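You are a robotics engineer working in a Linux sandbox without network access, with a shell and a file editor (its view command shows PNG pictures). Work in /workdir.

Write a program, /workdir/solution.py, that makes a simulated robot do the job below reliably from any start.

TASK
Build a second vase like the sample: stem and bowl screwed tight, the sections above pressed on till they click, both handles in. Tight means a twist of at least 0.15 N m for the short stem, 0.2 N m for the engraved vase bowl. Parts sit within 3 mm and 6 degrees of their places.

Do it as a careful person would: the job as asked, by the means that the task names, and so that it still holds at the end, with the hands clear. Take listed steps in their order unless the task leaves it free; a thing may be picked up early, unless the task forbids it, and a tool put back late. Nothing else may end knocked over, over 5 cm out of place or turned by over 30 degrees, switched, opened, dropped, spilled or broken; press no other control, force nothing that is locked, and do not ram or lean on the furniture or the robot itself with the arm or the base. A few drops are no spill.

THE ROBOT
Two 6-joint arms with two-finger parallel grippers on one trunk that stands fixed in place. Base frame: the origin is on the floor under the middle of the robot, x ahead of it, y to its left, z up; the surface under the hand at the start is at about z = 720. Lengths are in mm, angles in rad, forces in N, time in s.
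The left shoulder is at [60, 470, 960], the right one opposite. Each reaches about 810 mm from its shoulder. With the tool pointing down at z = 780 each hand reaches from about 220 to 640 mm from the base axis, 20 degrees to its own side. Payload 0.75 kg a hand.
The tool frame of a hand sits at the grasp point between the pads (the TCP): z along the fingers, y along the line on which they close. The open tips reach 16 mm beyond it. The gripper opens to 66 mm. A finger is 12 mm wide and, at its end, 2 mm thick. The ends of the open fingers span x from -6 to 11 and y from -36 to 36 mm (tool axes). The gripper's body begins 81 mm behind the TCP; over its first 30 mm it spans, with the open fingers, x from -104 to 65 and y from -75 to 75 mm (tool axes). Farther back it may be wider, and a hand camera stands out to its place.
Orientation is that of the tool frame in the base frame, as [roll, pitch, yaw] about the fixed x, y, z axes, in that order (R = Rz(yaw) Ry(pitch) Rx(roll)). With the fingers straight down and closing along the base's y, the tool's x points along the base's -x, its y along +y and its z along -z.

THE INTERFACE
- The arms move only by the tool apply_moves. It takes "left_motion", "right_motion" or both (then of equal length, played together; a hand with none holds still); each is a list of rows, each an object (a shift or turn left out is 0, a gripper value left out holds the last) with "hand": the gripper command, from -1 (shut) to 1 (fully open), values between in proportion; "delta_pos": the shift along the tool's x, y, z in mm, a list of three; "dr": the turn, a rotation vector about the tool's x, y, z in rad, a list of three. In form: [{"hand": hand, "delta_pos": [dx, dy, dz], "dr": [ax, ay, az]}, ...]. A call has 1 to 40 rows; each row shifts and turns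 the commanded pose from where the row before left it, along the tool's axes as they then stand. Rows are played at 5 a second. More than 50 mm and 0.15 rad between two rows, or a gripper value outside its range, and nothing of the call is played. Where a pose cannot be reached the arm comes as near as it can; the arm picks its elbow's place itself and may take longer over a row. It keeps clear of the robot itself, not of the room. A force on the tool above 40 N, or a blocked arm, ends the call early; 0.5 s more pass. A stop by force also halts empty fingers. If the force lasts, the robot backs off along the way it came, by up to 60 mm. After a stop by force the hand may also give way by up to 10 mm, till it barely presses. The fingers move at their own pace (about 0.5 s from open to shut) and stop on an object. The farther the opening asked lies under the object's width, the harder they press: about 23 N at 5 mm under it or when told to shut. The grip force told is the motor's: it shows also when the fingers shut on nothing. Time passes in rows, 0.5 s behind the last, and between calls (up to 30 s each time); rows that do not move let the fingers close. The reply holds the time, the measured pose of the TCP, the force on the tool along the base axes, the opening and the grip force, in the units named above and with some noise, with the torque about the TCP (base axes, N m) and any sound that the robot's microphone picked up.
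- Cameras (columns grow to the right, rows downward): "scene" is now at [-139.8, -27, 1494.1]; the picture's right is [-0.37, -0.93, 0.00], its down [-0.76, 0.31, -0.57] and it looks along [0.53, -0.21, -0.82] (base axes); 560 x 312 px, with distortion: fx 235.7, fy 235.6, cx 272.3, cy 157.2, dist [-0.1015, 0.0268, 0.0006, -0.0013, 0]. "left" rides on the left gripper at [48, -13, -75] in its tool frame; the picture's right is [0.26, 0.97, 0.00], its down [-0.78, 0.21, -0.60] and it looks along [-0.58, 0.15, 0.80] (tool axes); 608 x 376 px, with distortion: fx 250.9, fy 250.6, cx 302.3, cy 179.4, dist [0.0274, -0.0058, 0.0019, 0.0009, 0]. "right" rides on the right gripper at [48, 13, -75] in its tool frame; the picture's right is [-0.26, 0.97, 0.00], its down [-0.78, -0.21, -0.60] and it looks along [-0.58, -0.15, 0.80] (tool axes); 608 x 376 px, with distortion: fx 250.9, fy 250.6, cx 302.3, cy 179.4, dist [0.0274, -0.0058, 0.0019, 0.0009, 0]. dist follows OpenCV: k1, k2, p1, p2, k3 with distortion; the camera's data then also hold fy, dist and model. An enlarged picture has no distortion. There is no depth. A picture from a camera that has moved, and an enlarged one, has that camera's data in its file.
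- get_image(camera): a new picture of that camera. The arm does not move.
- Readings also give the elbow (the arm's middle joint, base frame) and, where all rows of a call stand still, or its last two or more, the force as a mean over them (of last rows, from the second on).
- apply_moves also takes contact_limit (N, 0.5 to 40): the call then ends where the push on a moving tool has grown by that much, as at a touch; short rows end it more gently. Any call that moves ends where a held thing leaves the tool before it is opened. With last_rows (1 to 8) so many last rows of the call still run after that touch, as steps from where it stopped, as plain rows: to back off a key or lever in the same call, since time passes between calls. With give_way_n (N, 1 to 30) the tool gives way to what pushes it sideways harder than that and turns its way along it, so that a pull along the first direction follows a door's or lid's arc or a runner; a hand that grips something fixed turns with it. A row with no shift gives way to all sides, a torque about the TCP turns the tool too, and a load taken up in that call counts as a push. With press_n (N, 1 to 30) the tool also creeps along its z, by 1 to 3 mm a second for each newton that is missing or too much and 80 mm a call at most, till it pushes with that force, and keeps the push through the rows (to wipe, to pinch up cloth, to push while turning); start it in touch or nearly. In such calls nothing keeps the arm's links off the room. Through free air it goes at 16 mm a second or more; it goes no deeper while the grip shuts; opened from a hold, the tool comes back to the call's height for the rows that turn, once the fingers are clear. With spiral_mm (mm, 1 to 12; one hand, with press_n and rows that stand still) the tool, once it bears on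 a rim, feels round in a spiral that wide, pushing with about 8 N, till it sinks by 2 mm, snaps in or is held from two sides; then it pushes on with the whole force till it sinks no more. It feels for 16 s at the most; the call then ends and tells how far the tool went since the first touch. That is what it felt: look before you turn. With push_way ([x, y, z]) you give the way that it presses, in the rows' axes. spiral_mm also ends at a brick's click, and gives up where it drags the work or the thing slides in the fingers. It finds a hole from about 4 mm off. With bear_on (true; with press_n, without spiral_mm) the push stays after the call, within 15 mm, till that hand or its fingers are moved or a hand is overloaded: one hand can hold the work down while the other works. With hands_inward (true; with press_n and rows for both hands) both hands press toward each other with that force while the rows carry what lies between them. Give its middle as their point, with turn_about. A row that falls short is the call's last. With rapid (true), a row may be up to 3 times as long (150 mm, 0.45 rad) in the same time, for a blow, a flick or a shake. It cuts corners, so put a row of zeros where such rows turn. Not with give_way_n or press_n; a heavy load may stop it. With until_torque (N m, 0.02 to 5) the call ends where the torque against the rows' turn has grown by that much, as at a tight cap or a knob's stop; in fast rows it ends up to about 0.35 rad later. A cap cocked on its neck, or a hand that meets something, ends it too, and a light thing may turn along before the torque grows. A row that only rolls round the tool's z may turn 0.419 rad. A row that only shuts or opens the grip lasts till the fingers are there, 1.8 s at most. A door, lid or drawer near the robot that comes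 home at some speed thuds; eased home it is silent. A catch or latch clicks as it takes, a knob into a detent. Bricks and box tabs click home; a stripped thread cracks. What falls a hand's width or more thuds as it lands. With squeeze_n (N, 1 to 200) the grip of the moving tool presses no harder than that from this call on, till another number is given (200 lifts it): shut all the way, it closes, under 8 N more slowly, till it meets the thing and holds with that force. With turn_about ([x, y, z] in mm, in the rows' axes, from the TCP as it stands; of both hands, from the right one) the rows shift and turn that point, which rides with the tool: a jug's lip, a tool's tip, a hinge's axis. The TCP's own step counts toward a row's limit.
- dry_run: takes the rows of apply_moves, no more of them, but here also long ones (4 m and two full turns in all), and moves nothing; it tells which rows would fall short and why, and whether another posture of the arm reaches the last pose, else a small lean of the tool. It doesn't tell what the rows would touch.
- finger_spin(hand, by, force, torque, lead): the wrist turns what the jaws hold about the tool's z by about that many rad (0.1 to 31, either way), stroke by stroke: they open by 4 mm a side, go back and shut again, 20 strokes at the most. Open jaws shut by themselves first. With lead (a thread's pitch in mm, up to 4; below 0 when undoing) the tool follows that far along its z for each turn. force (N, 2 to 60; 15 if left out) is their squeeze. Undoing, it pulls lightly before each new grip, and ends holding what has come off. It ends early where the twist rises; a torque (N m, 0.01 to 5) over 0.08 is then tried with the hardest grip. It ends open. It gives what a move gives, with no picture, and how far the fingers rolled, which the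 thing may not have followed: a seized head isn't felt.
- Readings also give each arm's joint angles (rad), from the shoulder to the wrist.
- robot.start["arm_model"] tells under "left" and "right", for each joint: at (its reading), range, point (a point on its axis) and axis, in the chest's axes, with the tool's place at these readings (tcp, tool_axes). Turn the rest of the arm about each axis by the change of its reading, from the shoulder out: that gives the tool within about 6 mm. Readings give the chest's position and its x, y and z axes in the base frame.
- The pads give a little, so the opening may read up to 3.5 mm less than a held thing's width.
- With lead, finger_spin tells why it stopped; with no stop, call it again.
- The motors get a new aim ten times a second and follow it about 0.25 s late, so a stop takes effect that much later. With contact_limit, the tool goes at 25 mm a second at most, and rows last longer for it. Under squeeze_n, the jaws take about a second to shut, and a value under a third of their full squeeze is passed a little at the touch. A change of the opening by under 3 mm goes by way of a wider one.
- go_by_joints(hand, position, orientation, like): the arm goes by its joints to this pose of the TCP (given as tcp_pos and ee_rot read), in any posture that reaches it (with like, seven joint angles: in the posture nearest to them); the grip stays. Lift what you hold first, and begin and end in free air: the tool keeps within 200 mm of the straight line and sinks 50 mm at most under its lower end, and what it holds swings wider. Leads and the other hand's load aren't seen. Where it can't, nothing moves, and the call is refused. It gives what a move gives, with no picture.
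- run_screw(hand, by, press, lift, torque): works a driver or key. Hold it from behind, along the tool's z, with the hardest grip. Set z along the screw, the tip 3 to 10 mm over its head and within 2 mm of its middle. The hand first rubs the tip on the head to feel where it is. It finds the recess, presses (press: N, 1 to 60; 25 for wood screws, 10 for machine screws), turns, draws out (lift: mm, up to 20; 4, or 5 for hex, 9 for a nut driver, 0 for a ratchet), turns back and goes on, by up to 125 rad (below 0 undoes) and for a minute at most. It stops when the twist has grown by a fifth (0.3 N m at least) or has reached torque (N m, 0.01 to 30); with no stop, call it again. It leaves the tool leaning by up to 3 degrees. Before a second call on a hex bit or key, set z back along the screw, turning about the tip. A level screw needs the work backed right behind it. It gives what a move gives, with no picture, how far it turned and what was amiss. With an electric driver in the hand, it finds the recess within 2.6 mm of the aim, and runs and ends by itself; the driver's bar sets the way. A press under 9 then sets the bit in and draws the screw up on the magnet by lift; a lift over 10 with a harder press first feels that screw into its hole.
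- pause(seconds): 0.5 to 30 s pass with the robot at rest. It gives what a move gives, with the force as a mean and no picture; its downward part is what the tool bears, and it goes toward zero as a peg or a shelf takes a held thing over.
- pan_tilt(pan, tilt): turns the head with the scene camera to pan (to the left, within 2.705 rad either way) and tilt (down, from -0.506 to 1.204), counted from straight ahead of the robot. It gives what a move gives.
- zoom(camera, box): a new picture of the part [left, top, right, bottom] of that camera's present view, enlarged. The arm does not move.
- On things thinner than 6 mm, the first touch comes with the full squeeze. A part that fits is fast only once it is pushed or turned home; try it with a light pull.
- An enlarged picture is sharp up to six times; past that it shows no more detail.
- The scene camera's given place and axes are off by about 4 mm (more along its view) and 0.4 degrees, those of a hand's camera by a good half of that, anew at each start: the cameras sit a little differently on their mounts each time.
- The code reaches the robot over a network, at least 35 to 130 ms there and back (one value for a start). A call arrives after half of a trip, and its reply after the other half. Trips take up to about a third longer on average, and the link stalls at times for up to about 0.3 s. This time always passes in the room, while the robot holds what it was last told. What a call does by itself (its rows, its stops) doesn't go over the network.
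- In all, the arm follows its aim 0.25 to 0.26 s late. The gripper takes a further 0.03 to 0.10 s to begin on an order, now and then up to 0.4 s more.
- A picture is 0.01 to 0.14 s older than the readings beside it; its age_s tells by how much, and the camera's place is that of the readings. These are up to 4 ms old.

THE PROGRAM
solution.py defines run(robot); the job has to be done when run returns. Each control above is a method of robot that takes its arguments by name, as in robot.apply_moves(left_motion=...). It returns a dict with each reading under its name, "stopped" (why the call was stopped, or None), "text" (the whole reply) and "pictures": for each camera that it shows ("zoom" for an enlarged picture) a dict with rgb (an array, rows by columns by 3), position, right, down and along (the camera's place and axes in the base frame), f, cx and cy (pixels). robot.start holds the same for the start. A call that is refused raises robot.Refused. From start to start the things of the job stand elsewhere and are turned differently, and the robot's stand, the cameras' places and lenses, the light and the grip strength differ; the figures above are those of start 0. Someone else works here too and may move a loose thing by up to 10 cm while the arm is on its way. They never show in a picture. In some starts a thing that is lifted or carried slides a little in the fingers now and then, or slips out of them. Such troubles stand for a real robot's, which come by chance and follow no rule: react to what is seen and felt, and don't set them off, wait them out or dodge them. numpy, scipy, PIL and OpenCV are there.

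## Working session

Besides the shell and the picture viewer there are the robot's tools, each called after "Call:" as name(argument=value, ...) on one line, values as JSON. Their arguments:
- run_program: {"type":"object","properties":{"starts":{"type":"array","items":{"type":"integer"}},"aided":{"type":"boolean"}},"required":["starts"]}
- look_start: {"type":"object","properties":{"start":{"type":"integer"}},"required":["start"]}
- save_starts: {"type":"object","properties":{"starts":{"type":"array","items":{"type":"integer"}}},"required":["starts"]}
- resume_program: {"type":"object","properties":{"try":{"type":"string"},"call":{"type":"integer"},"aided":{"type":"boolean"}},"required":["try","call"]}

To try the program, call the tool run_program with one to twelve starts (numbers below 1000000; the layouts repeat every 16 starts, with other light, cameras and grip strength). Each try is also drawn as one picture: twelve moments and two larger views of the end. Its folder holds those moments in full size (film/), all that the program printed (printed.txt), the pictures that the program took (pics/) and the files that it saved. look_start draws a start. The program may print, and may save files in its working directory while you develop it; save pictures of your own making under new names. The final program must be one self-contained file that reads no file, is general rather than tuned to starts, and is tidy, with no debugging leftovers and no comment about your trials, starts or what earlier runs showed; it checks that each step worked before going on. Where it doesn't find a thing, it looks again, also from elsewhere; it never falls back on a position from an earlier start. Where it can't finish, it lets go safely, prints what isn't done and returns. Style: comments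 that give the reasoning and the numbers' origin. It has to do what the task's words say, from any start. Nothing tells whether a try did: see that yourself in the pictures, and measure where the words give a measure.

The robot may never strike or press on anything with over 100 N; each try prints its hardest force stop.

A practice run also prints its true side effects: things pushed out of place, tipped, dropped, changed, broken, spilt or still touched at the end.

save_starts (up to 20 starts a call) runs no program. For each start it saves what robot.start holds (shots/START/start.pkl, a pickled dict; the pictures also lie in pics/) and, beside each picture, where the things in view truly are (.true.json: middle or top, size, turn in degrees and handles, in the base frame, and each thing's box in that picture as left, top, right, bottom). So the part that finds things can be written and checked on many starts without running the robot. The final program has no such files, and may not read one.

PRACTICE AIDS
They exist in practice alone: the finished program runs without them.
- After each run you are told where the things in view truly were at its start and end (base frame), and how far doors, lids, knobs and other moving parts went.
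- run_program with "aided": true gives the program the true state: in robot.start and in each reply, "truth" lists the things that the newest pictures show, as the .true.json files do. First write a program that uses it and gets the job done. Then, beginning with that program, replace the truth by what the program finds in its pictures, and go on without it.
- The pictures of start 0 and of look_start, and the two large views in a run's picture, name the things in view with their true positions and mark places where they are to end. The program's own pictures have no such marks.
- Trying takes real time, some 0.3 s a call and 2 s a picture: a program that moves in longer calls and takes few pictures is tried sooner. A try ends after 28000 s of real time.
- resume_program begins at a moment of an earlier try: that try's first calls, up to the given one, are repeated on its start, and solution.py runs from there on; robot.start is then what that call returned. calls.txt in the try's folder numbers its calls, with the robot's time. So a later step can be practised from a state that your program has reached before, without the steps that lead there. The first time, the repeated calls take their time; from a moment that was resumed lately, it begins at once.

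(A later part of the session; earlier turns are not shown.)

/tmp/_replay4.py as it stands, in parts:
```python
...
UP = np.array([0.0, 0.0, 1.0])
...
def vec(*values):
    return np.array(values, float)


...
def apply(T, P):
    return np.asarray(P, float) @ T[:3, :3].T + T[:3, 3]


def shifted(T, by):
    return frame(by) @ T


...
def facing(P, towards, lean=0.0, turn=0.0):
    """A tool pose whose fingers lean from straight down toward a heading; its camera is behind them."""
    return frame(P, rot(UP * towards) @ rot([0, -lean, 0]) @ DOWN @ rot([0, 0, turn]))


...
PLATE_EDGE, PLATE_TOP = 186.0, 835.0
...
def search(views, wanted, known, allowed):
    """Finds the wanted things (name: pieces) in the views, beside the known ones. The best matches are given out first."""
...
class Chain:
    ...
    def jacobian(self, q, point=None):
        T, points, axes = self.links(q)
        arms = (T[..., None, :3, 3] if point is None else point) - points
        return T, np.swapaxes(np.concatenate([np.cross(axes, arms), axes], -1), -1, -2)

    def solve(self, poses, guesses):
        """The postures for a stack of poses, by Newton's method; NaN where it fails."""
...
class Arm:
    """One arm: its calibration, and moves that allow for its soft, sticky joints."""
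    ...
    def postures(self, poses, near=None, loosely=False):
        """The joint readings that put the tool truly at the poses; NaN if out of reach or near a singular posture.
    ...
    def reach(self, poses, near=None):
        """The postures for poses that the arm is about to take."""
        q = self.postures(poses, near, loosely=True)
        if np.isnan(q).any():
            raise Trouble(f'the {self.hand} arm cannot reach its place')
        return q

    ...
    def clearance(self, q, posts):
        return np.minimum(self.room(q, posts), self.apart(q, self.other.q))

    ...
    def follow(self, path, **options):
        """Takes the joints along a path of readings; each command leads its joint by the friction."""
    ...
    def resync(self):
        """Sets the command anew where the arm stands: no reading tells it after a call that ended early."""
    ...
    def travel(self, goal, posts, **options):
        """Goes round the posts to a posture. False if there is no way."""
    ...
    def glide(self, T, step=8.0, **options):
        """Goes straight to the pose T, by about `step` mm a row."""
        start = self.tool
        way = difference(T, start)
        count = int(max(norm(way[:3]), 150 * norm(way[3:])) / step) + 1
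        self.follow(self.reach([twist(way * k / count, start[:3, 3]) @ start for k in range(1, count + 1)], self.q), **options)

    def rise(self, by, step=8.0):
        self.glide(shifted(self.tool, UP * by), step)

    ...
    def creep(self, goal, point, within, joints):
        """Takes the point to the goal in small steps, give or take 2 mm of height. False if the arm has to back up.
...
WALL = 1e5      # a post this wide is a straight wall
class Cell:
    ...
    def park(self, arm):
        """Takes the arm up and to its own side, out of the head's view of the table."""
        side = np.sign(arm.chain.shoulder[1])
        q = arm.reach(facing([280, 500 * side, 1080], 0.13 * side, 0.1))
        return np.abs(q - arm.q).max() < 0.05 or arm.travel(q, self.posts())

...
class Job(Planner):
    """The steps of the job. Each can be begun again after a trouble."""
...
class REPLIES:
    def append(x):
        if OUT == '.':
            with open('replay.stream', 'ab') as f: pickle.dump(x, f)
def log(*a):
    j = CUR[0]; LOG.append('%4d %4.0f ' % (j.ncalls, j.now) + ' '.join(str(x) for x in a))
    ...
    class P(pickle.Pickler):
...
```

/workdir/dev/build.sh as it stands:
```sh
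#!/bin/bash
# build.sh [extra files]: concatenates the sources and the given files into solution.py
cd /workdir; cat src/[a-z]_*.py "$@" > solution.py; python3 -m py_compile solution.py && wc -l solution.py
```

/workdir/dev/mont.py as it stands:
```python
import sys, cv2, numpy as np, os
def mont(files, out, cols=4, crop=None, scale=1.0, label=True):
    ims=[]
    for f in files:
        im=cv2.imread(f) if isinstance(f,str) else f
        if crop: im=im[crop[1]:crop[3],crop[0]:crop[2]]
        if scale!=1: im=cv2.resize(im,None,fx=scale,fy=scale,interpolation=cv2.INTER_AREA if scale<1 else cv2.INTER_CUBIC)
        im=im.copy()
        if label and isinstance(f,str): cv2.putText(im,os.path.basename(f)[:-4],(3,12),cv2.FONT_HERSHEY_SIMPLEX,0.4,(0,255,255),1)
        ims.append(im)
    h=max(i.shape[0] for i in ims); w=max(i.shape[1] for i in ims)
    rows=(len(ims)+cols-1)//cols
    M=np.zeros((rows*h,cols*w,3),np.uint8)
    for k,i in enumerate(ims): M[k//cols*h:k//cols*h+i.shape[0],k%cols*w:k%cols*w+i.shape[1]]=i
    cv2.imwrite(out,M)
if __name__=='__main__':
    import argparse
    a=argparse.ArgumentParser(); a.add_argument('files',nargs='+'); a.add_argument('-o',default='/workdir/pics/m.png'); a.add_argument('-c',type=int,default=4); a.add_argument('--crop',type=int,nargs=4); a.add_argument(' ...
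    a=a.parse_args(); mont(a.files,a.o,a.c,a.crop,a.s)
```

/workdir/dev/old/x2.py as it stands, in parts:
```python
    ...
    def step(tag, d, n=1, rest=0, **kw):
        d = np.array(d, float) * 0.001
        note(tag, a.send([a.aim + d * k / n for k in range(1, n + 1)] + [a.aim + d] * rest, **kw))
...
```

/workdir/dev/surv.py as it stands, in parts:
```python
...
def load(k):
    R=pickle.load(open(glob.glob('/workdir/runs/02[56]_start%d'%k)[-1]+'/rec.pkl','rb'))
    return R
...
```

```bash
cd /workdir; awk '/STEP 10/,/STEP 11/' runs/029_start4/log.txt | head -60; awk '/STEP 10/,/STEP 11/' runs/029_start8/log.txt | head -50;  awk '/STEP 10/,/STEP 11/' runs/029_start10/log.txt | head -50
```

```text
 518  900 STEP 10 put on the neck real 1353
 518  900   take neck left lean -0.00 cost 0.1
 520  905    confirm neck True match 0.44 moved [0.3 0.6 3.4] err [4.3 3.1]
 523  908       settle 3 calls [-0.51  0.31 -1.39] [-0.1 -0.   0.2]
 528  915       lower 39.2 [-2.28  0.63 -0.3 ] F [-0.3  0.2  0.2]
 529  917       close gap 23.8 of 22.9 hold [ 2.19  0.74 25.79]
 532  933    watch right True moved far 241 slope 0.15
 533  933       regard 0.84 [ 0.36 -0.1  -0.28] [-0.6 -0.1  0.1]
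 536  934     observe first vase 575:0.75 top 240:0.86 fing 0.78 part 280:0.83 slid [-0.   0.  -0.2] vase [ 2.  -3.  -0.4] cam [-2.9  0.8 -2. ] rel [-2.72  3.13] z 204.8 tilt 1.5
 539  938       settle 3 calls [ 0.42  0.12 -0.74] [-0.2 -0.5  0.1]
 541  938     observe  vase 543:0.77 top 226:0.78 fing 0.78 part 266:0.82 slid [-0.2  0.1  0.5] vase [ 0.1  0.4 -1. ] cam [-4.5 -0.3 -2. ] rel [-0.27 -0.64] z 195.6 tilt 0.6
 543  941       lower 9.1 [ 2.75 -2.72  4.56] F [1.8 0.2 7.1]
 543  941  TROUBLE something is in the way of the left hand lower < lower < insert < add < logged
 543  941  RECOVER
 554  964    confirm sample True match 0.63 moved [ 0.1  0.1 -0.1] err [ 5.2 -2.1]
 554  964    confirm block True match 0.70 moved [-0.1  0.2  0.1] err [ 4.1 -1. ]
 554  964    confirm sign True match 1.04 moved [ 0.   0.1 -0. ] err [ 4.9 -2.5]
 554  964    confirm knop True match 0.87 moved [-0.1  0.1  0.1] err [ 6.5 -1.2]
 554  964    confirm mouth True match 0.72 moved [-0.1  0.1  0.1] err [6.5 1.9]
 554  964    confirm foot True match 0.71 moved [-0.9  0.  -1. ] err [5.9 1.2]
 558  988    watch right True moved far 239 slope 0.13
 559  988       regard 0.37 [0. 0. 0.] [0. 0. 0.]
 562  989     observe first vase 631:0.79 top 281:0.75 fing 0.68 part 273:0.40 slid [0. 0. 0.] vase [-1.5  1.   0.8] cam [-4.6 -0.7 -1.9]
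 562  989  TROUBLE the pictures do not show the vase and its part where they should be observe < observe < insert < add < logged
 562  989  RECOVER
 573 1013    confirm sample True match 0.63 moved [-0.1  0.   0.1] err [ 5.2 -2.1]
 573 1013    confirm block True match 0.72 moved [-0.   0.   0.1] err [ 4.  -0.9]
 573 1013    confirm sign True match 1.04 moved [-0.  0.  0.] err [ 4.8 -2.5]
 573 1013    confirm knop True match 0.88 moved [-0.3  0.1  0.1] err [ 6.2 -1.2]
 573 1013    confirm mouth True match 0.72 moved [ 0.2  0.1 -0.2] err [6.8 2. ]
 573 1013    confirm foot True match 0.71 moved [ 0.2 -1.2 -0.6] err [5.7 1.1]
 577 1037    watch right True moved far 240 slope 0.12
 578 1037       regard 0.39 [0. 0. 0.] [0. 0. 0.]
 581 1038     observe first vase 614:0.80 top 264:0.74 fing 0.71 part 274:0.37 slid [0. 0. 0.] vase [-1.4  1.   1.1] cam [-4.6 -1.  -2. ]
 581 1038  TROUBLE the pictures do not show the vase and its part where they should be observe < observe < insert < add < logged
 581 1038  RECOVER
 592 1062    confirm sample True match 0.63 moved [-0. -0.  0.] err [ 5.2 -2.1]
 592 1062    confirm block True match 0.71 moved [-0. -0. -0.] err [ 4. -1.]
 592 1062    confirm sign True match 1.04 moved [-0. -0.  0.] err [ 4.8 -2.5]
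 592 1062    confirm knop True match 0.87 moved [ 0.3 -0.1 -0.1] err [ 6.5 -1.2]
 592 1062    confirm mouth True match 0.70 moved [-0.  -0.   0.1] err [6.8 2. ]
 592 1062    confirm foot True match 0.71 moved [ 0.4 -1.1 -1.3] err [5.9 1.2]
 596 1086    watch right True moved far 238 slope 0.12
 597 1086       regard 0.41 [0. 0. 0.] [0. 0. 0.]
 600 1087     observe first vase 609:0.81 top 260:0.75 fing 0.69 part 271:0.37 slid [0. 0. 0.] vase [-1.3  0.9  0.4] cam [-4.6 -0.6 -2.3]
 600 1087  TROUBLE the pictures do not show the vase and its part where they should be observe < observe < insert < add < logged
 600 1087  RECOVER
 602 1098 # apply_moves heard: thud, thud | stopped in row 39 (left hand): the held thing left the tool; the commanded pose is now the measured one
 603 1099  RECOVER
 614 1117    confirm sample True match 0.63 moved [-0.  -0.1  0.1] err [ 5.1 -2.2]
 614 1117    confirm block True match 0.71 moved [ 0.  -0.1 -0.1] err [ 4.  -1.1]
 614 1117    confirm sign True match 1.04 moved [-0.  -0.1  0. ] err [ 4.8 -2.6]
 614 1117    confirm knop True match 0.88 moved [-0.2 -0.   0.1] err [ 6.3 -1.3]
 614 1117    confirm mouth True match 0.73 moved [-0.  -0.1  0. ] err [6.7 1.9]
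 614 1117    confirm foot True match 0.71 moved [ 0.1 -1.1 -0.3] err [5.8 1.1]
 614 1117   take neck left lean -0.00 cost 0.4
 616 1124    confirm neck False match 0.00 moved  err 
 616 1124  TROUBLE the neck is not where it was take < take < fetch < add < logged
 617 1127 END real 1723 cpu 80
 458  811 STEP 10 put on the neck real 1238
 458  811   take neck left lean -0.00 cost 0.0
 460  816    confirm neck True match 0.48 moved [-2.6 -0.5  4.7] err [1.9 4.4]
 467  823       settle 7 calls [ 0.4  -0.66  0.89] [ 0.  -0.2 -0.2]
 472  830       lower 36.9 [-2.48  0.06  0.24] F [-2.7  1.8  1.1]
 473  831       close gap 23.3 of 22.9 hold [ 0.49  0.35 26.13]
 477  850    watch right True moved far 240 slope 0.14
 478  850       regard 0.90 [-0.64  0.22 -0.35] [-0.1 -0.4  0.1]
 481  852     observe first vase 609:0.87 top 285:0.84 fing 0.46 part 260:0.89 slid [-0.7  0.2  0.8] vase [-0.4 -0.1  0.4] cam [-1.5  4.2  0.3] rel [ 2.09 -0.62] z 201.8 tilt 0.1
 485  857       settle 4 calls [ 0.06 -0.04 -1.41] [ 0.2  0.  -0.1]
 487  857     observe  vase 548:0.87 top 235:0.87 fing 0.46 part 251:0.87 slid [-0.1 -0.1  0.1] vase [ 0.2  0.1 -0.1] cam [-1.1  4.2  0.2] rel [-0.3  -0.22] z 195.7 tilt 0.5
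 489  861       lower 9.2 [-0.69 -2.    5.18] F [ 1.3 -0.5 11.6]
 489  861  TROUBLE something is in the way of the left hand lower < lower < insert < add < logged
 489  861  RECOVER
 500  884    confirm sample True match 0.66 moved [ 1.4 -0.8 -1.7] err [-3.4  0.9]
 500  884    confirm block True match 0.74 moved [ 0.5 -0.3 -1.2] err [-2.6  2.9]
 500  884    confirm sign True match 1.04 moved [ 0.5 -0.1 -0.5] err [-3.  1.]
 500  884    confirm foot True match 0.74 moved [ 0.7 -3.2 -2.6] err [-0.6  4.9]
 500  884    confirm mouth True match 0.72 moved [-0.5 -0.6  1.2] err [6.  7.9]
 503  907    watch right True moved far 240 slope 0.13
 504  907       regard 0.89 [ 1.22  0.04 -1.12] [-0.7  1.8  0. ]
 507  909     observe first vase 577:0.87 top 318:0.87 fing 0.55 part 295:0.89 slid [-0.3  0.1  0.8] vase [-1.6  4.4  2.6] cam [ 0.7  3.6 -0.5] rel [ 1.84 -5.44] z 200.3 tilt 1.2
 511  914       settle 4 calls [ 0.15 -0.01 -0.04] [-0.3 -0.1 -0.1]
 513  914     observe  vase 456:0.90 top 208:0.91 fing 0.53 part 286:0.88 slid [ 0.  0. -0.] vase [ 0.1 -0.   0.2] cam [0.9 3.7 0.1] rel [-0.27  0.06] z 194.1 tilt 0.3
 515  917       lower 7.6 [ 0.53 -0.84 -0.13] F [1.1 0.6 1.8]
 516  918       press 6 [ 0.07  0.27 -0.13] F [-1.1  0.2  2.9]
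 517  920       press 9 [-0.05  0.   -0.17] F [ 0.1 -1.   5.2]
 518  921 # apply_moves heard: snap
 518  921       press 12 [-0.23  0.63 -0.97] F [-0.1 -1.4  6. ]
 519  922       press 15 [-0.05  0.24  0.06] F [-0.7 -0.5 11.7]
 521  922     observe  vase 373:0.93 top 124:0.98 fing 0.54 part 287:0.85 slid [-0.1 -0.1 -0.2] vase [ 0.2  0.1 -0.3] cam [0.8 2.8 0.1] rel [-0.03  0.26] z 185.6 tilt 0.3
 524  928 STEP 11 put on the knop real 1429
 502  938 STEP 10 put on the neck real 1375
 502  938   take neck left lean -0.00 cost 1.0
 504  947    confirm neck True match 0.47 moved [-0.1  0.2  2.7] err [4.6 6.6]
 507  950       settle 3 calls [ 0.35 -0.76 -0.06] [ 0.1 -0.2 -0.3]
 511  957       lower 37.9 [-2.22  3.12 -0.68] F [-0.6  1.   1.1]
 512  958       close gap 23.6 of 22.9 hold [ 4.12 -4.67 24.65]
 516  984    watch right True moved far 241 slope 0.14
 517  984       regard 0.90 [-0.98  5.06 -0.81] [-0.  -0.5  0.1]
 520  985     observe first vase 563:0.86 top 270:0.88 fing 0.61 part 300:0.87 slid [-0.1  0.1  0.3] vase [-0.3 -0.5  0.4] cam [ 1.5 -0.6  1.1] rel [ 0.93 -0.51] z 203.4 tilt 0.0
 523  990       settle 3 calls [-0.37 -0.33 -0.19] [-0.4 -0.3 -0.1]
 525  990     observe  vase 488:0.86 top 212:0.89 fing 0.59 part 311:0.89 slid [ 0.  0. -0.] vase [0.1 0.2 0.1] cam [1.8 0.3 1.2] rel [0.28 0.12] z 194.4 tilt 0.5
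 526  993       lower 7.9 [ 1.06 -1.89  5.76] F [0.2 0.  6.5]
 526  993  TROUBLE something is in the way of the left hand lower < lower < insert < add < logged
 526  993  RECOVER
 536 1015    confirm sample True match 0.60 moved [-0.1  0.   0.1] err [6.9 5.9]
 536 1015    confirm block True match 0.71 moved [-0.   0.   0.1] err [4.1 5.6]
 536 1015    confirm sign True match 1.05 moved [-0.  0.  0.] err [3.7 6.6]
 536 1015    confirm foot True match 0.65 moved [ 0.7  1.  -2.9] err [6.  6.8]
 536 1015    confirm mouth True match 0.72 moved [-0.1 -0.1  0. ] err [4.9 7.8]
 536 1015    confirm knop True match 0.73 moved [-0.1 -0.1  0. ] err [4.9 6.7]
 539 1039    watch right True moved far 241 slope 0.13
 540 1039       regard 0.90 [ 0.24 -0.08 -0.35] [-0.1  0.4  0.1]
 543 1040     observe first vase 564:0.85 top 270:0.87 fing 0.62 part 302:0.85 slid [-0.2  0.1  0.3] vase [ 0.1 -0.4  2.8] cam [ 1.1 -0.3  1.1] rel [ 0.34 -1.75] z 202.2 tilt 0.5
 547 1046       settle 4 calls [-0.32 -0.2  -0.53] [ 0.1 -0.2  0.2]
 549 1046     observe  vase 479:0.85 top 205:0.87 fing 0.62 part 287:0.87 slid [0.1 0.  0.1] vase [0.3 0.1 0.3] cam [1.5 0.1 1.4] rel [-0.04  0.17] z 194.4 tilt 0.3
 551 1050       lower 7.9 [-0.68  0.09  0.01] F [-0.3  0.   1.7]
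 552 1051       press 6 [ 0.08  0.15 -0.17] F [1.4 0.2 3.1]
 553 1052 # apply_moves heard: snap
 553 1052       press 9 [ 0.54  0.25 -1.14] F [ 0.1 -0.6  4.1]
 554 1053       press 12 [ 0.2  -0.31 -0.04] F [ 0.7 -2.3 11.4]
 556 1053     observe  vase 394:0.87 top 123:0.98 fing 0.60 part 280:0.90 slid [-0.  0. -0.] vase [ 0.4 -0.1 -0.2] cam [1.7 0.3 1.2] rel [0.02 0.26] z 185.4 tilt 0.1
 559 1060 STEP 11 put on the knop real 1601
```

```bash
cd /workdir; python3 - <<'E'
import glob,re
for f in sorted(glob.glob('runs/02[89]*/log.txt')):
    L=open(f).read().split('\n'); step=''; out=[]
    for i,l in enumerate(L):
        if 'STEP' in l: step=l.split('real')[0].split()[-1]
        if ' lower ' in l and 'observe' in L[i-1] and 'TROUBLE' not in l:
            m=re.search(r'lower (\S+) \[(.*?)\]',l); v=[float(x) for x in m.group(2).split()]
            out.append('%s(%.1f,%.1f%s)'%(step[:4],v[0],v[1],'!' if 'TROUBLE' in L[i+1] else ''))
    print(f[5:16],' '.join(out))
E
ls /tmp/joints_*; cat /tmp/a24*.txt
```

```text
028_start0/ bead(-0.2,-0.4) stem(-0.3,1.0) bowl(-0.7,-0.3) band(0.2,-0.4) shou(-0.5,-0.0) coll(0.1,-0.6) neck(0.1,-0.3) knop(-0.5,-0.1) mout(-0.4,0.4) hand(-0.6,-0.1) hand(-0.8,-0.1)
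028_start5/ bead(-0.6,0.4) stem(-0.6,-0.8) bowl(0.9,-0.4) band(-0.8,-1.0) shou(-0.3,0.2) coll(0.2,-0.9) knop(-0.3,0.4) mout(-0.5,0.8) hand(0.5,1.2) hand(0.1,-0.5)
029_start1/ 
029_start10 bead(-0.7,1.1) stem(-0.5,1.4) bowl(-0.2,0.1) band(-0.0,-0.4) shou(-0.0,-0.9) coll(-0.4,-0.3) neck(1.1,-1.9!) neck(-0.7,0.1) knop(-0.8,0.6) mout(-0.7,0.2) hand(-0.3,0.0) hand(-0.1,-0.2)
029_start11 bead(-1.1,-1.1) stem(-1.0,0.5) bowl(-0.2,-0.6) band(0.3,-0.7) shou(-0.2,-0.1)
029_start13 bead(-0.7,1.7) stem(-0.1,-0.2) bowl(-0.2,0.3) band(-0.5,-0.9) shou(-0.5,0.2) coll(0.1,0.0) neck(-0.3,-0.7) knop(-0.4,0.5) mout(-0.7,0.3) hand(0.7,0.8) hand(0.5,1.4)
029_start14 
029_start2/ bead(0.5,-0.3) stem(-0.2,0.5) bowl(-0.1,3.2!) bowl(-0.8,0.6) band(-0.7,0.1) shou(0.1,0.3) coll(0.1,-0.3) neck(-1.3,0.2) knop(-0.6,-0.5) mout(-1.0,0.3) hand(-0.4,-0.4) hand(-0.6,0.2)
029_start3/ bead(-0.9,0.8) stem(1.3,0.6) bowl(0.2,0.0) band(-0.9,-0.3) shou(-0.2,0.1) coll(-0.3,0.3) neck(-0.3,0.3) knop(0.0,-0.8) mout(-0.3,-0.9) hand(0.3,0.1) hand(-0.4,-0.0)
029_start4/ bead(0.2,1.6) stem(-0.8,0.0) bowl(-0.2,0.2) band(-0.2,-0.5) shou(-0.4,0.1) coll(-1.2,0.4) neck(2.8,-2.7!)
029_start6/ bead(-0.4,-0.8)
029_start7/ bead(0.1,-0.6) stem(-0.7,-0.3) bowl(-0.1,-0.1) band(-0.3,-0.9) shou(-0.1,-0.0) coll(0.1,-0.3) neck(-0.3,-0.1) knop(-0.0,-0.2) mout(-0.9,-0.1) hand(-0.0,0.2)
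029_start8/ bead(-0.4,0.8) stem(-1.3,0.4) bowl(-0.5,-1.1) band(-0.1,0.1) shou(0.1,-0.8) coll(-0.4,-0.4) neck(-0.7,-2.0!) neck(0.5,-0.8) knop(0.3,-0.7) mout(0.8,1.1) hand(-0.4,0.1) hand(-0.9,-0.0)
029_start9/ bead(-0.6,0.3) stem(-0.2,0.0) bowl(-0.8,-0.6) band(-0.5,-0.5) shou(-0.4,-0.2) coll(-0.2,-0.2) neck(-0.3,-0.7) knop(-0.1,-0.5) mout(-0.4,-0.1) hand(0.1,0.5) hand(-0.9,0.0)
/tmp/joints_028_start0.pkl
/tmp/joints_028_start5.pkl
/tmp/joints_029_start4.pkl
/tmp/joints_029_start6.pkl
 617 1127 END real 103 cpu 91
 391 1090 END real 111 cpu 97
```

```bash
cd /workdir; cat > dev/t25.py <<'E'
# t25.py RUN FROM TO: prints per-call joint data
import sys,pickle,numpy as np
np.set_printoptions(precision=1,suppress=True,linewidth=220,floatmode='fixed')
D=pickle.load(open('/tmp/joints_%s.pkl'%sys.argv[1],'rb'))
for d in D:
    if int(sys.argv[2])<=d['n']<=int(sys.argv[3]):
        print(d['n'],d['hand'][0],d['rows'],d['who'][1][:7].ljust(7),'da',1000*(d['a']-d['a0']),'dq',1000*(d['q']-d['q0']),'lag',1000*(d['q']-d['a']),'dx',d['J'][:3]@(d['q']-d['q0']),'told',d['J'][:3]@(d['a']-d['a0']))
print(d['q'])
E
python3 dev/t25.py 029_start4 532 543; python3 dev/t25.py 029_start4 519 529
```

```text
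532 r 27 follow  da [  324.3   -94.1    47.2 -2557.1    47.8  2984.7] dq [  319.4   -77.1    38.6 -2553.2    45.4  2983.0] lag [-5.5 28.1  4.1  6.7 -1.8 -5.1] dx [-93.2 137.9 168.1] told [-95.8 136.5 173.8]
534 l 2 follow  da [-14.8   3.4  15.2  14.5 -30.7  -6.9] dq [ -6.2   1.5  12.6  10.4 -27.2  -7.0] lag [ 6.3  8.1  2.8 -3.9  3.2  4.8] dx [ 1.9 -1.0 -4.5] told [ 4.3  1.1 -6.2]
537 l 5 follow  da [ -0.3  35.3 -46.0   9.7  37.1   3.3] dq [-10.8  37.7 -43.7  14.4  40.1  -5.1] lag [-4.2 10.5  5.1  0.8  6.2 -3.7] dx [ 3.5 -0.6 -4.9] told [ 1.4 -4.2 -3.1]
538 l 1 creep   da [ 2.2  6.3  0.6 -0.0 -6.8  2.4] dq [ 2.6  6.7  0.2 -0.1 -5.8  0.1] lag [-3.8 10.9  4.7  0.6  7.3 -6.0] dx [-0.3 -1.5 -3.2] told [-0.1 -1.5 -3.2]
539 l 1 creep   da [ 1.4  4.7  0.3 -0.0 -5.0  1.5] dq [ 2.4  3.7  0.2  0.1 -5.1  1.0] lag [-2.8  9.8  4.6  0.8  7.2 -6.5] dx [-0.3 -1.4 -1.8] told [ 0.1 -1.0 -2.3]
542 l 5 lower   da [  0.0   4.7  12.9  -0.1 -17.6   0.6] dq [  0.3   5.5   1.6  -1.7 -16.8   0.1] lag [-2.5 10.6 -6.7 -0.8  8.0 -7.1] dx [ 2.0 -2.0 -3.1] told [-0.0  0.0 -6.0]
543 l 4 lower   da [  0.1   4.5  11.1  -0.1 -15.7   0.6] dq [ -0.0  -0.5   5.7  -0.1 -12.9  -0.0] lag [ -2.6   5.6 -12.1  -0.8  10.7  -7.7] dx [ 0.7 -0.8 -1.5] told [-0.0 -0.0 -5.4]
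[-0.1 -0.5  2.0 -0.0  1.6 -0.0]
519 l 21 follow  da [-290.9  154.3  378.5  -66.1 -196.2  410.6] dq [-293.4  130.0  364.0  -63.3 -201.0  411.9] lag [ 4.0  3.6  1.1  1.3 -1.5 -4.3] dx [ -55.4  163.3 -120.4] told [ -64.6  168.4 -131.8]
521 l 5 follow  da [  4.6  68.1  -1.0  -6.0 -65.5  -3.8] dq [ -2.8  70.5  -3.4  -7.8 -61.4  -2.9] lag [-3.5  6.0 -1.3 -0.6  2.6 -3.5] dx [  2.2   0.5 -24.5] told [  0.9  -2.1 -24.1]
522 l 1 creep   da [  3.0   2.7   9.1  -0.6 -11.7   3.8] dq [ -0.3   1.4   8.4  -0.1 -10.1   0.0] lag [-6.7  4.7 -2.0 -0.0  4.2 -7.3] dx [-1.6  1.0 -2.1] told [-2.3  0.2 -2.7]
523 l 1 creep   da [ 4.4 -0.1  6.1 -0.3 -5.9  4.8] dq [ 5.2  1.4  5.0  0.2 -5.8  3.1] lag [-5.9  6.2 -3.1  0.4  4.3 -9.0] dx [-2.0 -1.0 -1.4] told [-2.0 -0.6 -1.1]
524 l 5 lower   da [  0.7  27.4   2.2  -1.9 -29.6   3.2] dq [  0.3  26.7   0.9  -0.0 -27.7   3.8] lag [-6.3  5.4 -4.4  2.3  6.2 -8.3] dx [-0.0 -0.4 -9.6] told [ -0.2  -0.1 -10.1]
525 l 5 lower   da [  0.2  27.6   1.9  -2.1 -29.5   2.9] dq [  2.2  28.8   3.7   0.1 -32.8   3.0] lag [-4.3  6.6 -2.7  4.5  2.8 -8.2] dx [ -1.2  -0.5 -10.9] told [ -0.4   0.2 -10.1]
526 l 5 lower   da [ -1.7  29.0  -0.9  -2.3 -28.0   1.1] dq [  0.2  29.0   0.8  -2.3 -28.5   2.0] lag [-2.4  6.6 -0.9  4.5  2.4 -7.3] dx [ -0.6   0.3 -10.4] told [  0.3   0.5 -10.1]
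527 l 4 lower   da [ -1.3  23.7  -3.5  -1.8 -20.1   0.8] dq [ -0.1  22.1   0.2  -2.0 -16.9   3.0] lag [-1.1  5.0  2.8  4.3  5.6 -5.1] dx [-1.2  0.8 -7.8] told [ 0.7  0.1 -7.8]
528 l 1 lower   da [-0.1  2.7 -0.9 -0.2 -1.8  0.1] dq [ 0.1  3.5 -0.5  0.0 -2.1  0.0] lag [-0.9  5.8  3.2  4.5  5.2 -5.2] dx [-0.1  0.0 -1.2] told [ 0.2 -0.0 -0.8]
529 l 4 close_o da [-0.0  0.0 -0.0  0.0 -0.0 -0.0] dq [ 0.3 -0.2 -0.0  2.2 -3.0  2.0] lag [-0.6  5.6  3.2  6.6  2.3 -3.1] dx [ 0.3 -0.7  0.1] told [ 0.0 -0.0 -0.0]
[-0.1 -0.5  2.0 -0.0  1.6 -0.0]
```

```bash
cd /workdir; ls /tmp/ovs/4 | sed -n '/053/p;/054/p;/055/p;/056/p'; python3 dev/mont.py /tmp/ovs/4/0540_observe.jpg /tmp/ovs/4/0541_observe.jpg /tmp/ovs/4/0561_observe.jpg /tmp/ovs/4/0562_observe.jpg -c 2
```

```text
0053_pin_down.jpg
0054_pin_down.jpg
0055_pin_down.jpg
0056_pin_down.jpg
0533_regard.jpg
0535_observe.jpg
0536_observe.jpg
0540_observe.jpg
0541_observe.jpg
0550_pin_down.jpg
0551_pin_down.jpg
0552_pin_down.jpg
0553_pin_down.jpg
0554_pin_down.jpg
0559_regard.jpg
0561_observe.jpg
0562_observe.jpg
0569_pin_down.jpg
```

View /workdir/pics/m.png

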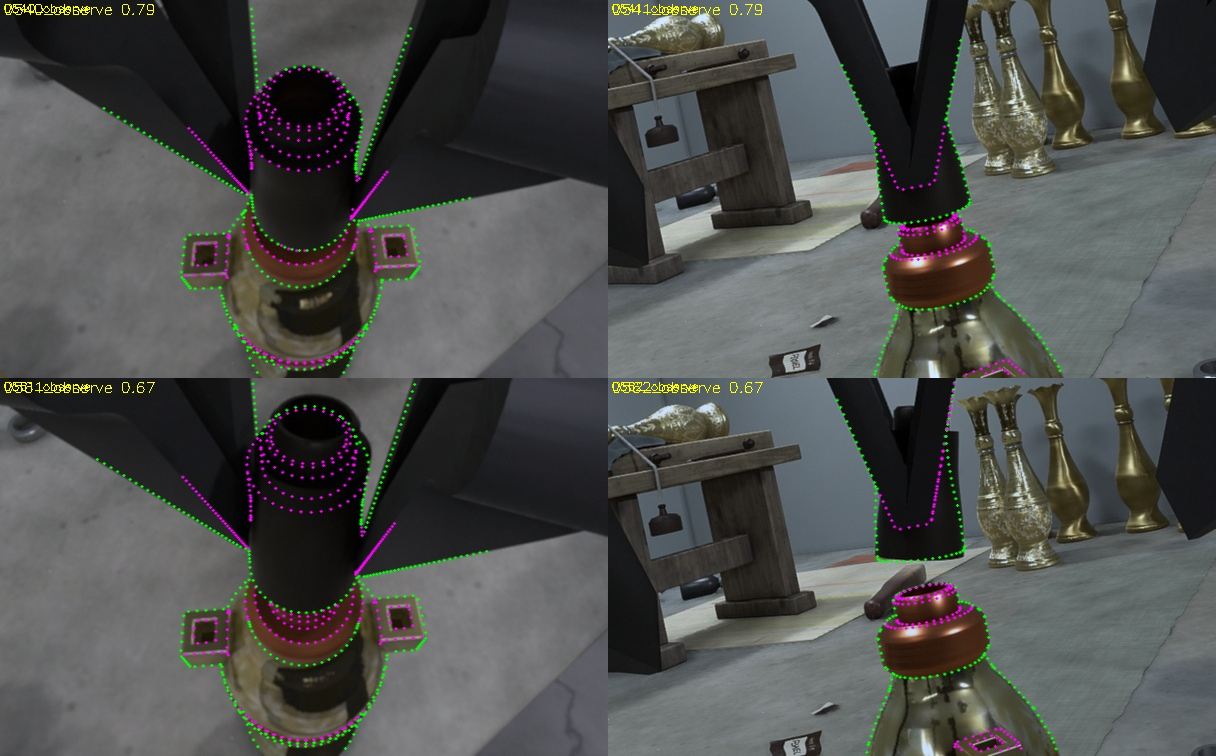

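```bash
cd /workdir; sleep 200; ls /tmp/joints_*; ps aux | grep t24 | head -3
```

```text
/tmp/joints_028_start0.pkl
/tmp/joints_028_start5.pkl
/tmp/joints_029_start10.pkl
/tmp/joints_029_start11.pkl
/tmp/joints_029_start4.pkl
/tmp/joints_029_start6.pkl
/tmp/joints_029_start8.pkl
/tmp/joints_029_start9.pkl
agent     6937  0.0  0.0   4320  2676 ?        S    01:52   0:00 grep t24
```

```bash
cd /workdir; python3 dev/t25.py 029_start8 479 489; python3 dev/t25.py 029_start8 505 516; python3 dev/t25.py 029_start10 518 526;  python3 dev/t25.py 029_start10 541 552
```

```text
479 l 3 follow  da [ -8.5  13.3  11.6   5.4 -24.4 -10.5] dq [ -5.7  10.7   7.6   7.2 -26.2  -6.9] lag [ 1.4  6.1 10.5  0.4 -6.6  4.6] dx [ 2.9 -1.8 -7.4] told [ 3.4  0.4 -9.8]
482 l 5 follow  da [  1.2  -7.3  15.5   5.3 -11.4   2.9] dq [-5.5 -4.0 12.2  1.4 -9.9 -5.0] lag [-5.3  9.4  7.2 -3.4 -5.0 -3.3] dx [ 1.2  2.3 -1.7] told [-2.3  0.4 -1.1]
483 l 1 creep   da [  4.3   1.0   9.3   0.0 -10.3   4.4] dq [  3.4  -0.2   9.3   0.2 -10.7   0.2] lag [-6.2  8.2  7.2 -3.3 -5.5 -7.5] dx [-1.5 -0.7 -2.6] told [-1.9 -0.9 -3.2]
484 l 1 creep   da [ 3.5 -0.1  5.7  0.0 -5.5  3.6] dq [ 2.9  0.3  4.8 -0.0 -3.4  3.0] lag [-6.8  8.6  6.3 -3.3 -3.3 -8.1] dx [-1.5 -0.3 -1.5] told [-1.6 -0.7 -1.6]
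485 l 1 creep   da [ 1.1  0.8  0.0  0.0 -0.9  1.1] dq [ 0.9  0.1  0.6  1.3 -1.4  1.8] lag [-7.0  7.8  6.9 -2.0 -3.8 -7.4] dx [-0.5 -0.5 -0.2] told [-0.3 -0.4 -0.4]
488 l 5 lower   da [  0.1   4.4  13.3  -0.0 -17.7   0.3] dq [  3.3   2.4   8.5  -0.1 -12.7   3.0] lag [-3.8  5.8  2.1 -2.2  1.2 -4.6] dx [-1.1 -1.1 -3.6] told [-0.1  0.1 -6.0]
489 l 4 lower   da [  0.1   4.0  10.6  -0.0 -14.6   0.3] dq [  0.4  -3.6   6.9   0.1 -13.8   0.0] lag [-3.5 -1.8 -1.6 -2.0  2.0 -4.8] dx [ 0.4 -0.9 -0.4] told [-0.0 -0.0 -5.0]
[-0.2 -0.5  2.0 -0.0  1.5 -0.1]
505 l 4 follow  da [-15.0 -50.3  71.2  16.6 -74.1  -9.6] dq [ -8.8 -25.4  54.6  16.1 -65.9 -12.8] lag [ 4.0 36.6 -1.9  1.2  6.1  0.5] dx [ 0.5  1.0 -4.0] told [1.4 4.6 3.0]
508 l 4 follow  da [ -0.9 -11.0  54.3  -1.9 -35.0  -1.9] dq [ -7.9 -36.5  64.0  -2.5 -42.2  -5.2] lag [-3.0 11.1  7.8  0.6 -1.1 -2.8] dx [-1.5  8.9 -1.7] told [ -3.7   6.2 -10.7]
509 l 1 creep   da [ 3.2  5.5  0.5 -0.1 -5.9  3.2] dq [ 0.2  1.4  1.9  0.2 -6.7  0.0] lag [-5.9  7.0  9.3  0.8 -1.9 -6.0] dx [ 0.4 -0.7 -1.2] told [-0.6 -1.7 -2.7]
510 l 1 creep   da [ 2.9  3.1  1.2 -0.1 -4.3  2.9] dq [ 3.4  0.1  0.1 -0.2 -0.0  2.1] lag [-5.4  4.0  8.2  0.7  2.3 -6.8] dx [-1.3 -0.9 -0.1] told [-0.8 -1.2 -1.8]
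511 l 1 creep   da [ 1.6  4.3  0.3 -0.0 -4.6  1.6] dq [ 2.1  6.9 -0.2  0.4 -5.1  2.9] lag [-4.9  6.7  7.7  1.1  1.8 -5.5] dx [-0.3 -1.4 -3.2] told [-0.2 -1.1 -2.1]
514 l 5 lower   da [ -0.0   4.8  12.9  -0.0 -17.6  -0.0] dq [  0.2   1.7   7.6  -0.0 -15.5   0.0] lag [-4.7  3.7  2.5  1.1  4.0 -5.5] dx [ 0.5 -0.8 -3.0] told [-0.0  0.1 -6.0]
515 l 3 lower   da [ -0.0   3.3   8.7  -0.0 -12.0  -0.0] dq [  0.1   5.0   8.1   0.0 -11.7   0.0] lag [-4.6  5.3  1.9  1.1  4.3 -5.4] dx [-0.0  0.0 -4.7] told [-0.0  0.1 -4.1]
516 l 3 press   da [-5.8 -5.9 -2.1 -1.7  5.9 -5.7] dq [ 0.2  0.0  0.4 -1.7  0.3  0.1] lag [ 1.4 11.3  4.3  1.1 -1.2  0.3] dx [ 0.1  0.3 -0.1] told [2.2 2.2 3.4]
[-0.2 -0.5  2.0 -0.0  1.5 -0.1]
518 l 4 follow  da [ 10.4   7.6  23.9   0.8 -25.5  22.1] dq [ 10.2   6.6  11.7  -0.4 -26.5   7.1] lag [ -4.2   7.1   6.5   1.4  -2.4 -12.1] dx [-2.8 -4.3 -6.5] told [ -5.0  -1.7 -10.6]
521 l 5 follow  da [ -4.4  -3.0  10.5   4.5 -11.5  -2.4] dq [-6.6  0.8 14.2  2.3 -9.8  5.1] lag [-6.4 10.8 10.2 -0.8 -0.7 -4.6] dx [ 1.3  3.0 -4.5] told [ 0.8  1.0 -1.6]
522 l 1 creep   da [ 3.7  4.0  2.4 -0.1 -6.4  3.6] dq [3.4 2.3 0.2 0.1 0.1 2.0] lag [-6.7  9.2  8.1 -0.6  5.8 -6.3] dx [-1.5 -0.8 -1.2] told [-1.1 -1.4 -2.6]
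523 l 1 creep   da [ 2.6  5.4  0.1 -0.1 -5.5  2.5] dq [ 2.1  7.1 -0.3  0.1 -6.2  2.0] lag [-7.2 10.9  7.8 -0.5  5.1 -6.8] dx [-0.2 -1.5 -3.3] told [-0.5 -1.5 -2.6]
526 l 5 lower   da [ -0.0   5.0  12.5   0.1 -17.5  -0.3] dq [  0.3   4.4   0.1   0.0 -11.6   1.8] lag [-6.9 10.3 -4.6 -0.6 10.9 -4.7] dx [ 1.1 -1.9 -2.1] told [-0.0  0.0 -6.0]
[-0.1 -0.6  2.0 -0.1  1.6 -0.0]
541 l 3 follow  da [-11.7 -31.2  33.4   4.8 -40.1 -10.3] dq [ -4.0  -1.6   7.7   3.8 -25.6  -5.1] lag [ 6.4 35.0 -3.7 -3.1 10.0  5.2] dx [ 2.7 -2.0 -1.4] told [3.8 2.7 5.1]
544 l 5 follow  da [ 0.3 21.1  6.0  8.5 -0.5 14.2] dq [-12.8  -4.8  12.6  10.6 -10.6   0.0] lag [-6.7  9.0  2.9 -0.9 -0.1 -8.9] dx [ 2.8  3.1 -1.4] told [ -2.5   0.6 -11.8]
545 l 1 creep   da [  3.6   1.5   9.8  -0.1 -11.4   3.4] dq [ 5.0  0.7  9.5 -0.0 -9.1  2.0] lag [ -5.3   8.2   2.5  -0.8   2.2 -10.3] dx [-2.4 -0.6 -3.1] told [-1.6 -0.6 -3.6]
546 l 1 creep   da [ 1.3  1.8  2.5 -0.0 -4.4  1.3] dq [ 0.3  2.0  0.6  0.2 -3.5  0.1] lag [ -6.4   8.4   0.7  -0.7   3.1 -11.5] dx [ 0.1 -0.5 -1.1] told [-0.4 -0.5 -1.6]
547 l 1 creep   da [ 0.9 -0.1  3.6 -0.0 -3.5  0.8] dq [-0.4  1.9  3.0  1.6 -3.1 -0.1] lag [ -7.7  10.4   0.1   1.0   3.6 -12.4] dx [-0.2  0.1 -1.8] told [-0.5 -0.0 -1.0]
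550 l 5 lower   da [  0.0   5.0  12.6   0.1 -17.6  -0.3] dq [  2.0   3.5  11.6  -1.8 -16.5   2.0] lag [ -5.7   8.9  -0.8  -0.9   4.7 -10.1] dx [-0.5 -0.3 -5.0] told [-0.1  0.1 -6.0]
551 l 2 lower   da [-0.1  2.2  5.4  0.0 -7.6 -0.3] dq [ -0.1   0.2   9.7  -0.0 -11.5   1.1] lag [-5.7  6.9  3.5 -1.0  0.7 -8.8] dx [-0.1  0.4 -2.9] told [ 0.0  0.1 -2.6]
552 l 3 press   da [-6.2 -2.2  0.6  0.0 -0.6 -8.0] dq [-0.3  0.2  0.2 -0.1  0.1 -0.0] lag [ 0.1  9.3  3.1 -1.1  1.4 -0.7] dx [ 0.1  0.2 -0.2] told [2.5 1.5 0.8]
[-0.1 -0.6  2.0 -0.1  1.6 -0.0]
```

```bash
cd /workdir; grep -h "settle" runs/029_start*/log.txt | awk '{print $4}' | sort -n | uniq -c | tr '\n' ';'; echo; for s in 4 8 9 10; do grep -n "settle" runs/029_start$s/log.txt | awk -v s=$s '$5>=12 {print s": "$0}'; done; python3 dev/t25.py 029_start9 $(grep "settle" runs/029_start9/log.txt | awk '$4>=12 {a=$1-$4-1; b=$1+2} END{print a, b}')
```

```text
      4 1;     13 2;    131 3;     61 4;     24 5;      8 6;     21 7;     19 8;      9 9;      8 10;      7 11;      4 12;      9 13;      6 14;      3 15;      3 16;      3 17;      2 18;      2 20;      1 22;
4: 131: 298  574       settle 12 calls [-0.07 -0.63  0.27] [0.2 0.1 0.2]
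4: 133: 313  589       settle 13 calls [-1.32 -0.77 -2.99] [-0.1  0.2 -0. ]
8: 156: 371  678       settle 17 calls [ 0.14  0.35 -0.91] [ 0.  -0.1 -0.3]
9: 290: 655 1164       settle 16 calls [0.02 0.34 0.74] [ 0.6 -0.4 -0.2]
9: 313: 736 1306       settle 14 calls [0.11 0.43 1.21] [ 0.6 -0.3 -0.2]
10: 53: 130  307       settle 13 calls [ 0.18  0.14 -0.6 ] [0.2 0.  0.1]
10: 163: 395  758       settle 13 calls [-0.19 -0.42 -0.63] [0.  0.  0.1]
10: 305: 675 1260       settle 14 calls [-0.13  0.28 -0.69] [ 0.4 -0.1  0.2]
10: 342: 793 1488       settle 14 calls [ 0.19 -0.09 -1.86] [ 0. -0.  0.]
723 r 5 follow  da [ -2.1  -6.9  19.9   0.9 -19.7  -0.7] dq [ -2.4  -0.1  15.3   1.8 -17.5  -2.9] lag [-4.1 24.2 -0.7  0.0  7.9 -4.8] dx [ 1.2 -0.4 -4.3] told [ 0.9 -0.9 -1.7]
724 r 5 follow  da [-0.1 -3.6 -7.0 -0.1 10.4  0.1] dq [ 1.4 -6.7 -9.0 -1.5 17.3  1.1] lag [-2.6 21.0 -2.7 -1.4 14.7 -3.8] dx [-1.3 -1.0  6.1] told [-0.3 -0.5  4.0]
725 r 5 follow  da [ 0.1 -4.0 -8.3 -0.2 11.8  0.3] dq [  1.2  -4.4 -10.2  -0.2  10.6   3.8] lag [-1.5 20.7 -4.6 -1.5 13.5 -0.3] dx [-0.7  0.3  5.7] told [-0.4 -0.5  4.7]
726 r 2 creep   da [  0.8  10.8   1.4  -0.1 -12.2   0.2] dq [  0.0   7.4   0.3   0.0 -12.0  -0.0] lag [-2.3 17.3 -5.8 -1.3 13.7 -0.5] dx [ 1.1  1.9 -3.6] told [ 0.6  2.0 -6.1]
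727 r 1 creep   da [ 0.9  3.5  4.3 -0.3 -7.8  0.6] dq [  0.0   1.7   7.0   0.1 -10.8   0.1] lag [-3.2 15.6 -3.0 -1.0 10.7 -1.0] dx [ 0.3  0.5 -2.8] told [-0.1  0.8 -3.2]
728 r 1 creep   da [ 1.2  1.9  0.5 -0.6 -2.4  1.3] dq [ 0.5  1.6 -0.1 -0.4 -1.9  0.0] lag [-3.9 15.3 -3.6 -0.7 11.3 -2.3] dx [-0.0  0.4 -0.8] told [-0.4  0.6 -1.1]
729 r 1 creep   da [ 1.0  0.2  1.4 -0.5 -1.6  1.0] dq [0.1 0.3 0.2 0.0 0.0 0.0] lag [-4.8 15.4 -4.8 -0.2 12.9 -3.3] dx [-0.1  0.0 -0.3] told [-0.4  0.3 -0.5]
730 r 1 creep   da [ 0.8  0.8 -0.3 -0.4 -0.5  0.9] dq [ 2.8  2.9 -0.0 -1.9  0.0  2.9] lag [-2.8 17.5 -4.5 -1.7 13.5 -1.3] dx [-1.2  0.7 -1.8] told [-0.3  0.3 -0.3]
731 r 2 creep   da [ -9.8   1.7  -0.0   5.4  -1.2 -11.4] dq [-0.9  4.1 -0.3  1.9 -1.3 -2.9] lag [ 6.1 19.9 -4.7 -5.2 13.4  7.2] dx [ 0.4  0.2 -2.3] told [ 4.7 -2.2 -0.9]
732 r 5 follow  da [  5.0 -19.1  -6.0  -3.4  24.9   7.2] dq [ -5.8 -16.2  -8.8   2.1  28.1  -5.2] lag [-4.7 22.8 -7.5  0.3 16.6 -5.1] dx [ 1.0 -4.7 11.0] told [-4.1 -2.0 12.0]
733 r 2 creep   da [  2.7  11.0   2.3  -1.1 -13.4   2.4] dq [  2.4   5.2   3.3  -2.1 -15.7   1.1] lag [-5.1 17.0 -6.5 -0.6 14.3 -6.4] dx [ 0.2  2.5 -3.1] told [-0.2  2.5 -6.5]
734 r 1 creep   da [ 1.7  3.4  4.4 -0.7 -7.9  1.5] dq [ 3.1  2.1  5.9 -1.7 -9.1  3.9] lag [-3.7 15.7 -5.0 -1.6 13.1 -3.9] dx [-1.1  1.2 -2.8] told [-0.5  0.9 -3.2]
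735 r 1 creep   da [ 0.1  2.5 -0.1  0.0 -2.5 -0.0] dq [-0.2  1.4  0.7 -0.2 -2.0 -0.0] lag [-4.0 14.5 -4.3 -1.8 13.5 -3.9] dx [ 0.3  0.1 -1.0] told [ 0.2  0.4 -1.3]
736 r 1 creep   da [ 0.4  1.5 -0.1 -0.2 -1.4  0.4] dq [ 0.2  5.1 -0.0  0.2 -1.1 -0.0] lag [-4.3 18.2 -4.2 -1.4 13.8 -4.4] dx [-0.0  0.3 -3.1] told [-0.1  0.3 -0.8]
[-0.1 -0.5  2.0  0.0  1.6 -0.0]
```

```bash
cd /workdir; cat > dev/_exp.py <<'E'
import pickle, time
class XArm(Arm):
    def settle(self, T, point=(0, 0, 0), within=0.6):
        q = self.reach(T, self.q)
        J = self.chain.jacobian(q + self.offsets)[1]
        joints = np.linalg.inv(J)[:3, :3]
        way = np.sign(joints @ -UP) * [0, 1, 1] + [1, 0, 0]
        for size in (1.0, 1.5, 2.1, 2.1):
            lead = way * vec(0.005, 0.007 * size, 0.014 * size)
            lead = np.r_[lead, np.linalg.solve(J[3:, 3:], -J[3:, :3] @ lead)]
            back = 0.7 / size if self.rows == 1 else 1.0 / size
            self.follow([q - (1 + back * k / self.rows) * lead for k in range(self.rows, -1, -1)])
            self.way = way.copy(); self.mark('runup', T, point)
            self.T, self.point = T, point
            if self.creep(apply(T, point), point, within, joints):
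                return True
        return False
    def shift(self, by, step=2.0):
        creeping = step == 4.0
        Arm.shift(self, by, self.slow if creeping else step)
        if creeping: self.mark('creep', self.T, self.point)
    def mark(self, what, T, point):
        self.rec.append((what, apply(self.tool, point) - apply(T, point), self.q.copy(), self.aim.copy()))
def run(robot):
    job = Job(robot); random = np.random.default_rng(int(abs(robot.start['left_tcp_pos'][0]) * 10)); DATA = []
    things = [(*t['centre'][:2], max(t['size'][:2]) / 2 + 10, t['foot_top_z'][1]) for t in robot.start['truth']]
    sample = [t for t in robot.start['truth'] if t['name'] == 'sample vase']
    if not sample: print('no sample'); return
    posts = things + [(PLATE_EDGE - WALL, 0, WALL, PLATE_TOP), (700 + WALL, 0, WALL, 900)]
    job.missing = {}; job.posts = lambda *a: posts
    for arm in job.arms.values(): arm.__class__ = XArm; arm.resync()
    for arm in job.arms.values(): job.park(arm)
    t0 = time.time()
    try:
        for name, hand, radius, z, lean in (('neck', 'left', 340, 935, 0), ('bowl', 'left', 450, 835, 0), ('mouth', 'left', 430, 1010, 0), ('handle', 'right', 620, 945, 0.52), ('far', 'right', 570, 835, 0.3)):
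            arm = job.arms[hand]; job.park(arm.other)
            for a in np.linspace(0.9, 0.0, 20):
                a = a * -np.sign(arm.chain.shoulder[1]); P = arm.chain.shoulder + radius * vec(math.cos(a), math.sin(a), 0); P[2] = z
                T = facing(P, a, lean); q = arm.postures(np.array([shifted(T, UP * 25), shifted(T, -UP * 15)]))
                if np.isfinite(q).all() and arm.clearance(q, posts).min() > 8 and arm.travel(q[0], posts): break
            else: continue
            variants = [(s, l) for s in range(3) for l in range(4)]; random.shuffle(variants)
            for s, l in variants:
                arm.rec = []; arm.rows, arm.slow = ((1, 4.01), (5, 1.0), (8, 0.5))[s]
                arm.glide(shifted(T, UP * 10 + random.normal(0, 2, 3)), 6)
                point = vec(3.5, 0, 22)
                ok = arm.settle(T, point, 0.56); time.sleep(0.6)
                start = arm.tool
                for k in range(3):
                    by = -UP * 3
                    if l and k == 0:
                        J = arm.chain.jacobian(arm.q)[1]
                        by = by + J[:3, 0] * (arm.q[0] - arm.aim[0])
                    arm.shift(by, (1.6, 1.6, 0.62, 9)[l]); arm.mark('lower', start, point)
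                DATA.append(dict(name=name, s=s, l=l, ok=ok, rec=arm.rec, a=a))
            arm.rise(30)
    finally:
        pickle.dump(DATA, open('exp.pkl', 'wb')); print(len(DATA), 'trials', time.time() - t0)
E
dev/build.sh dev/_exp.py
```

```text
2080 solution.py
```

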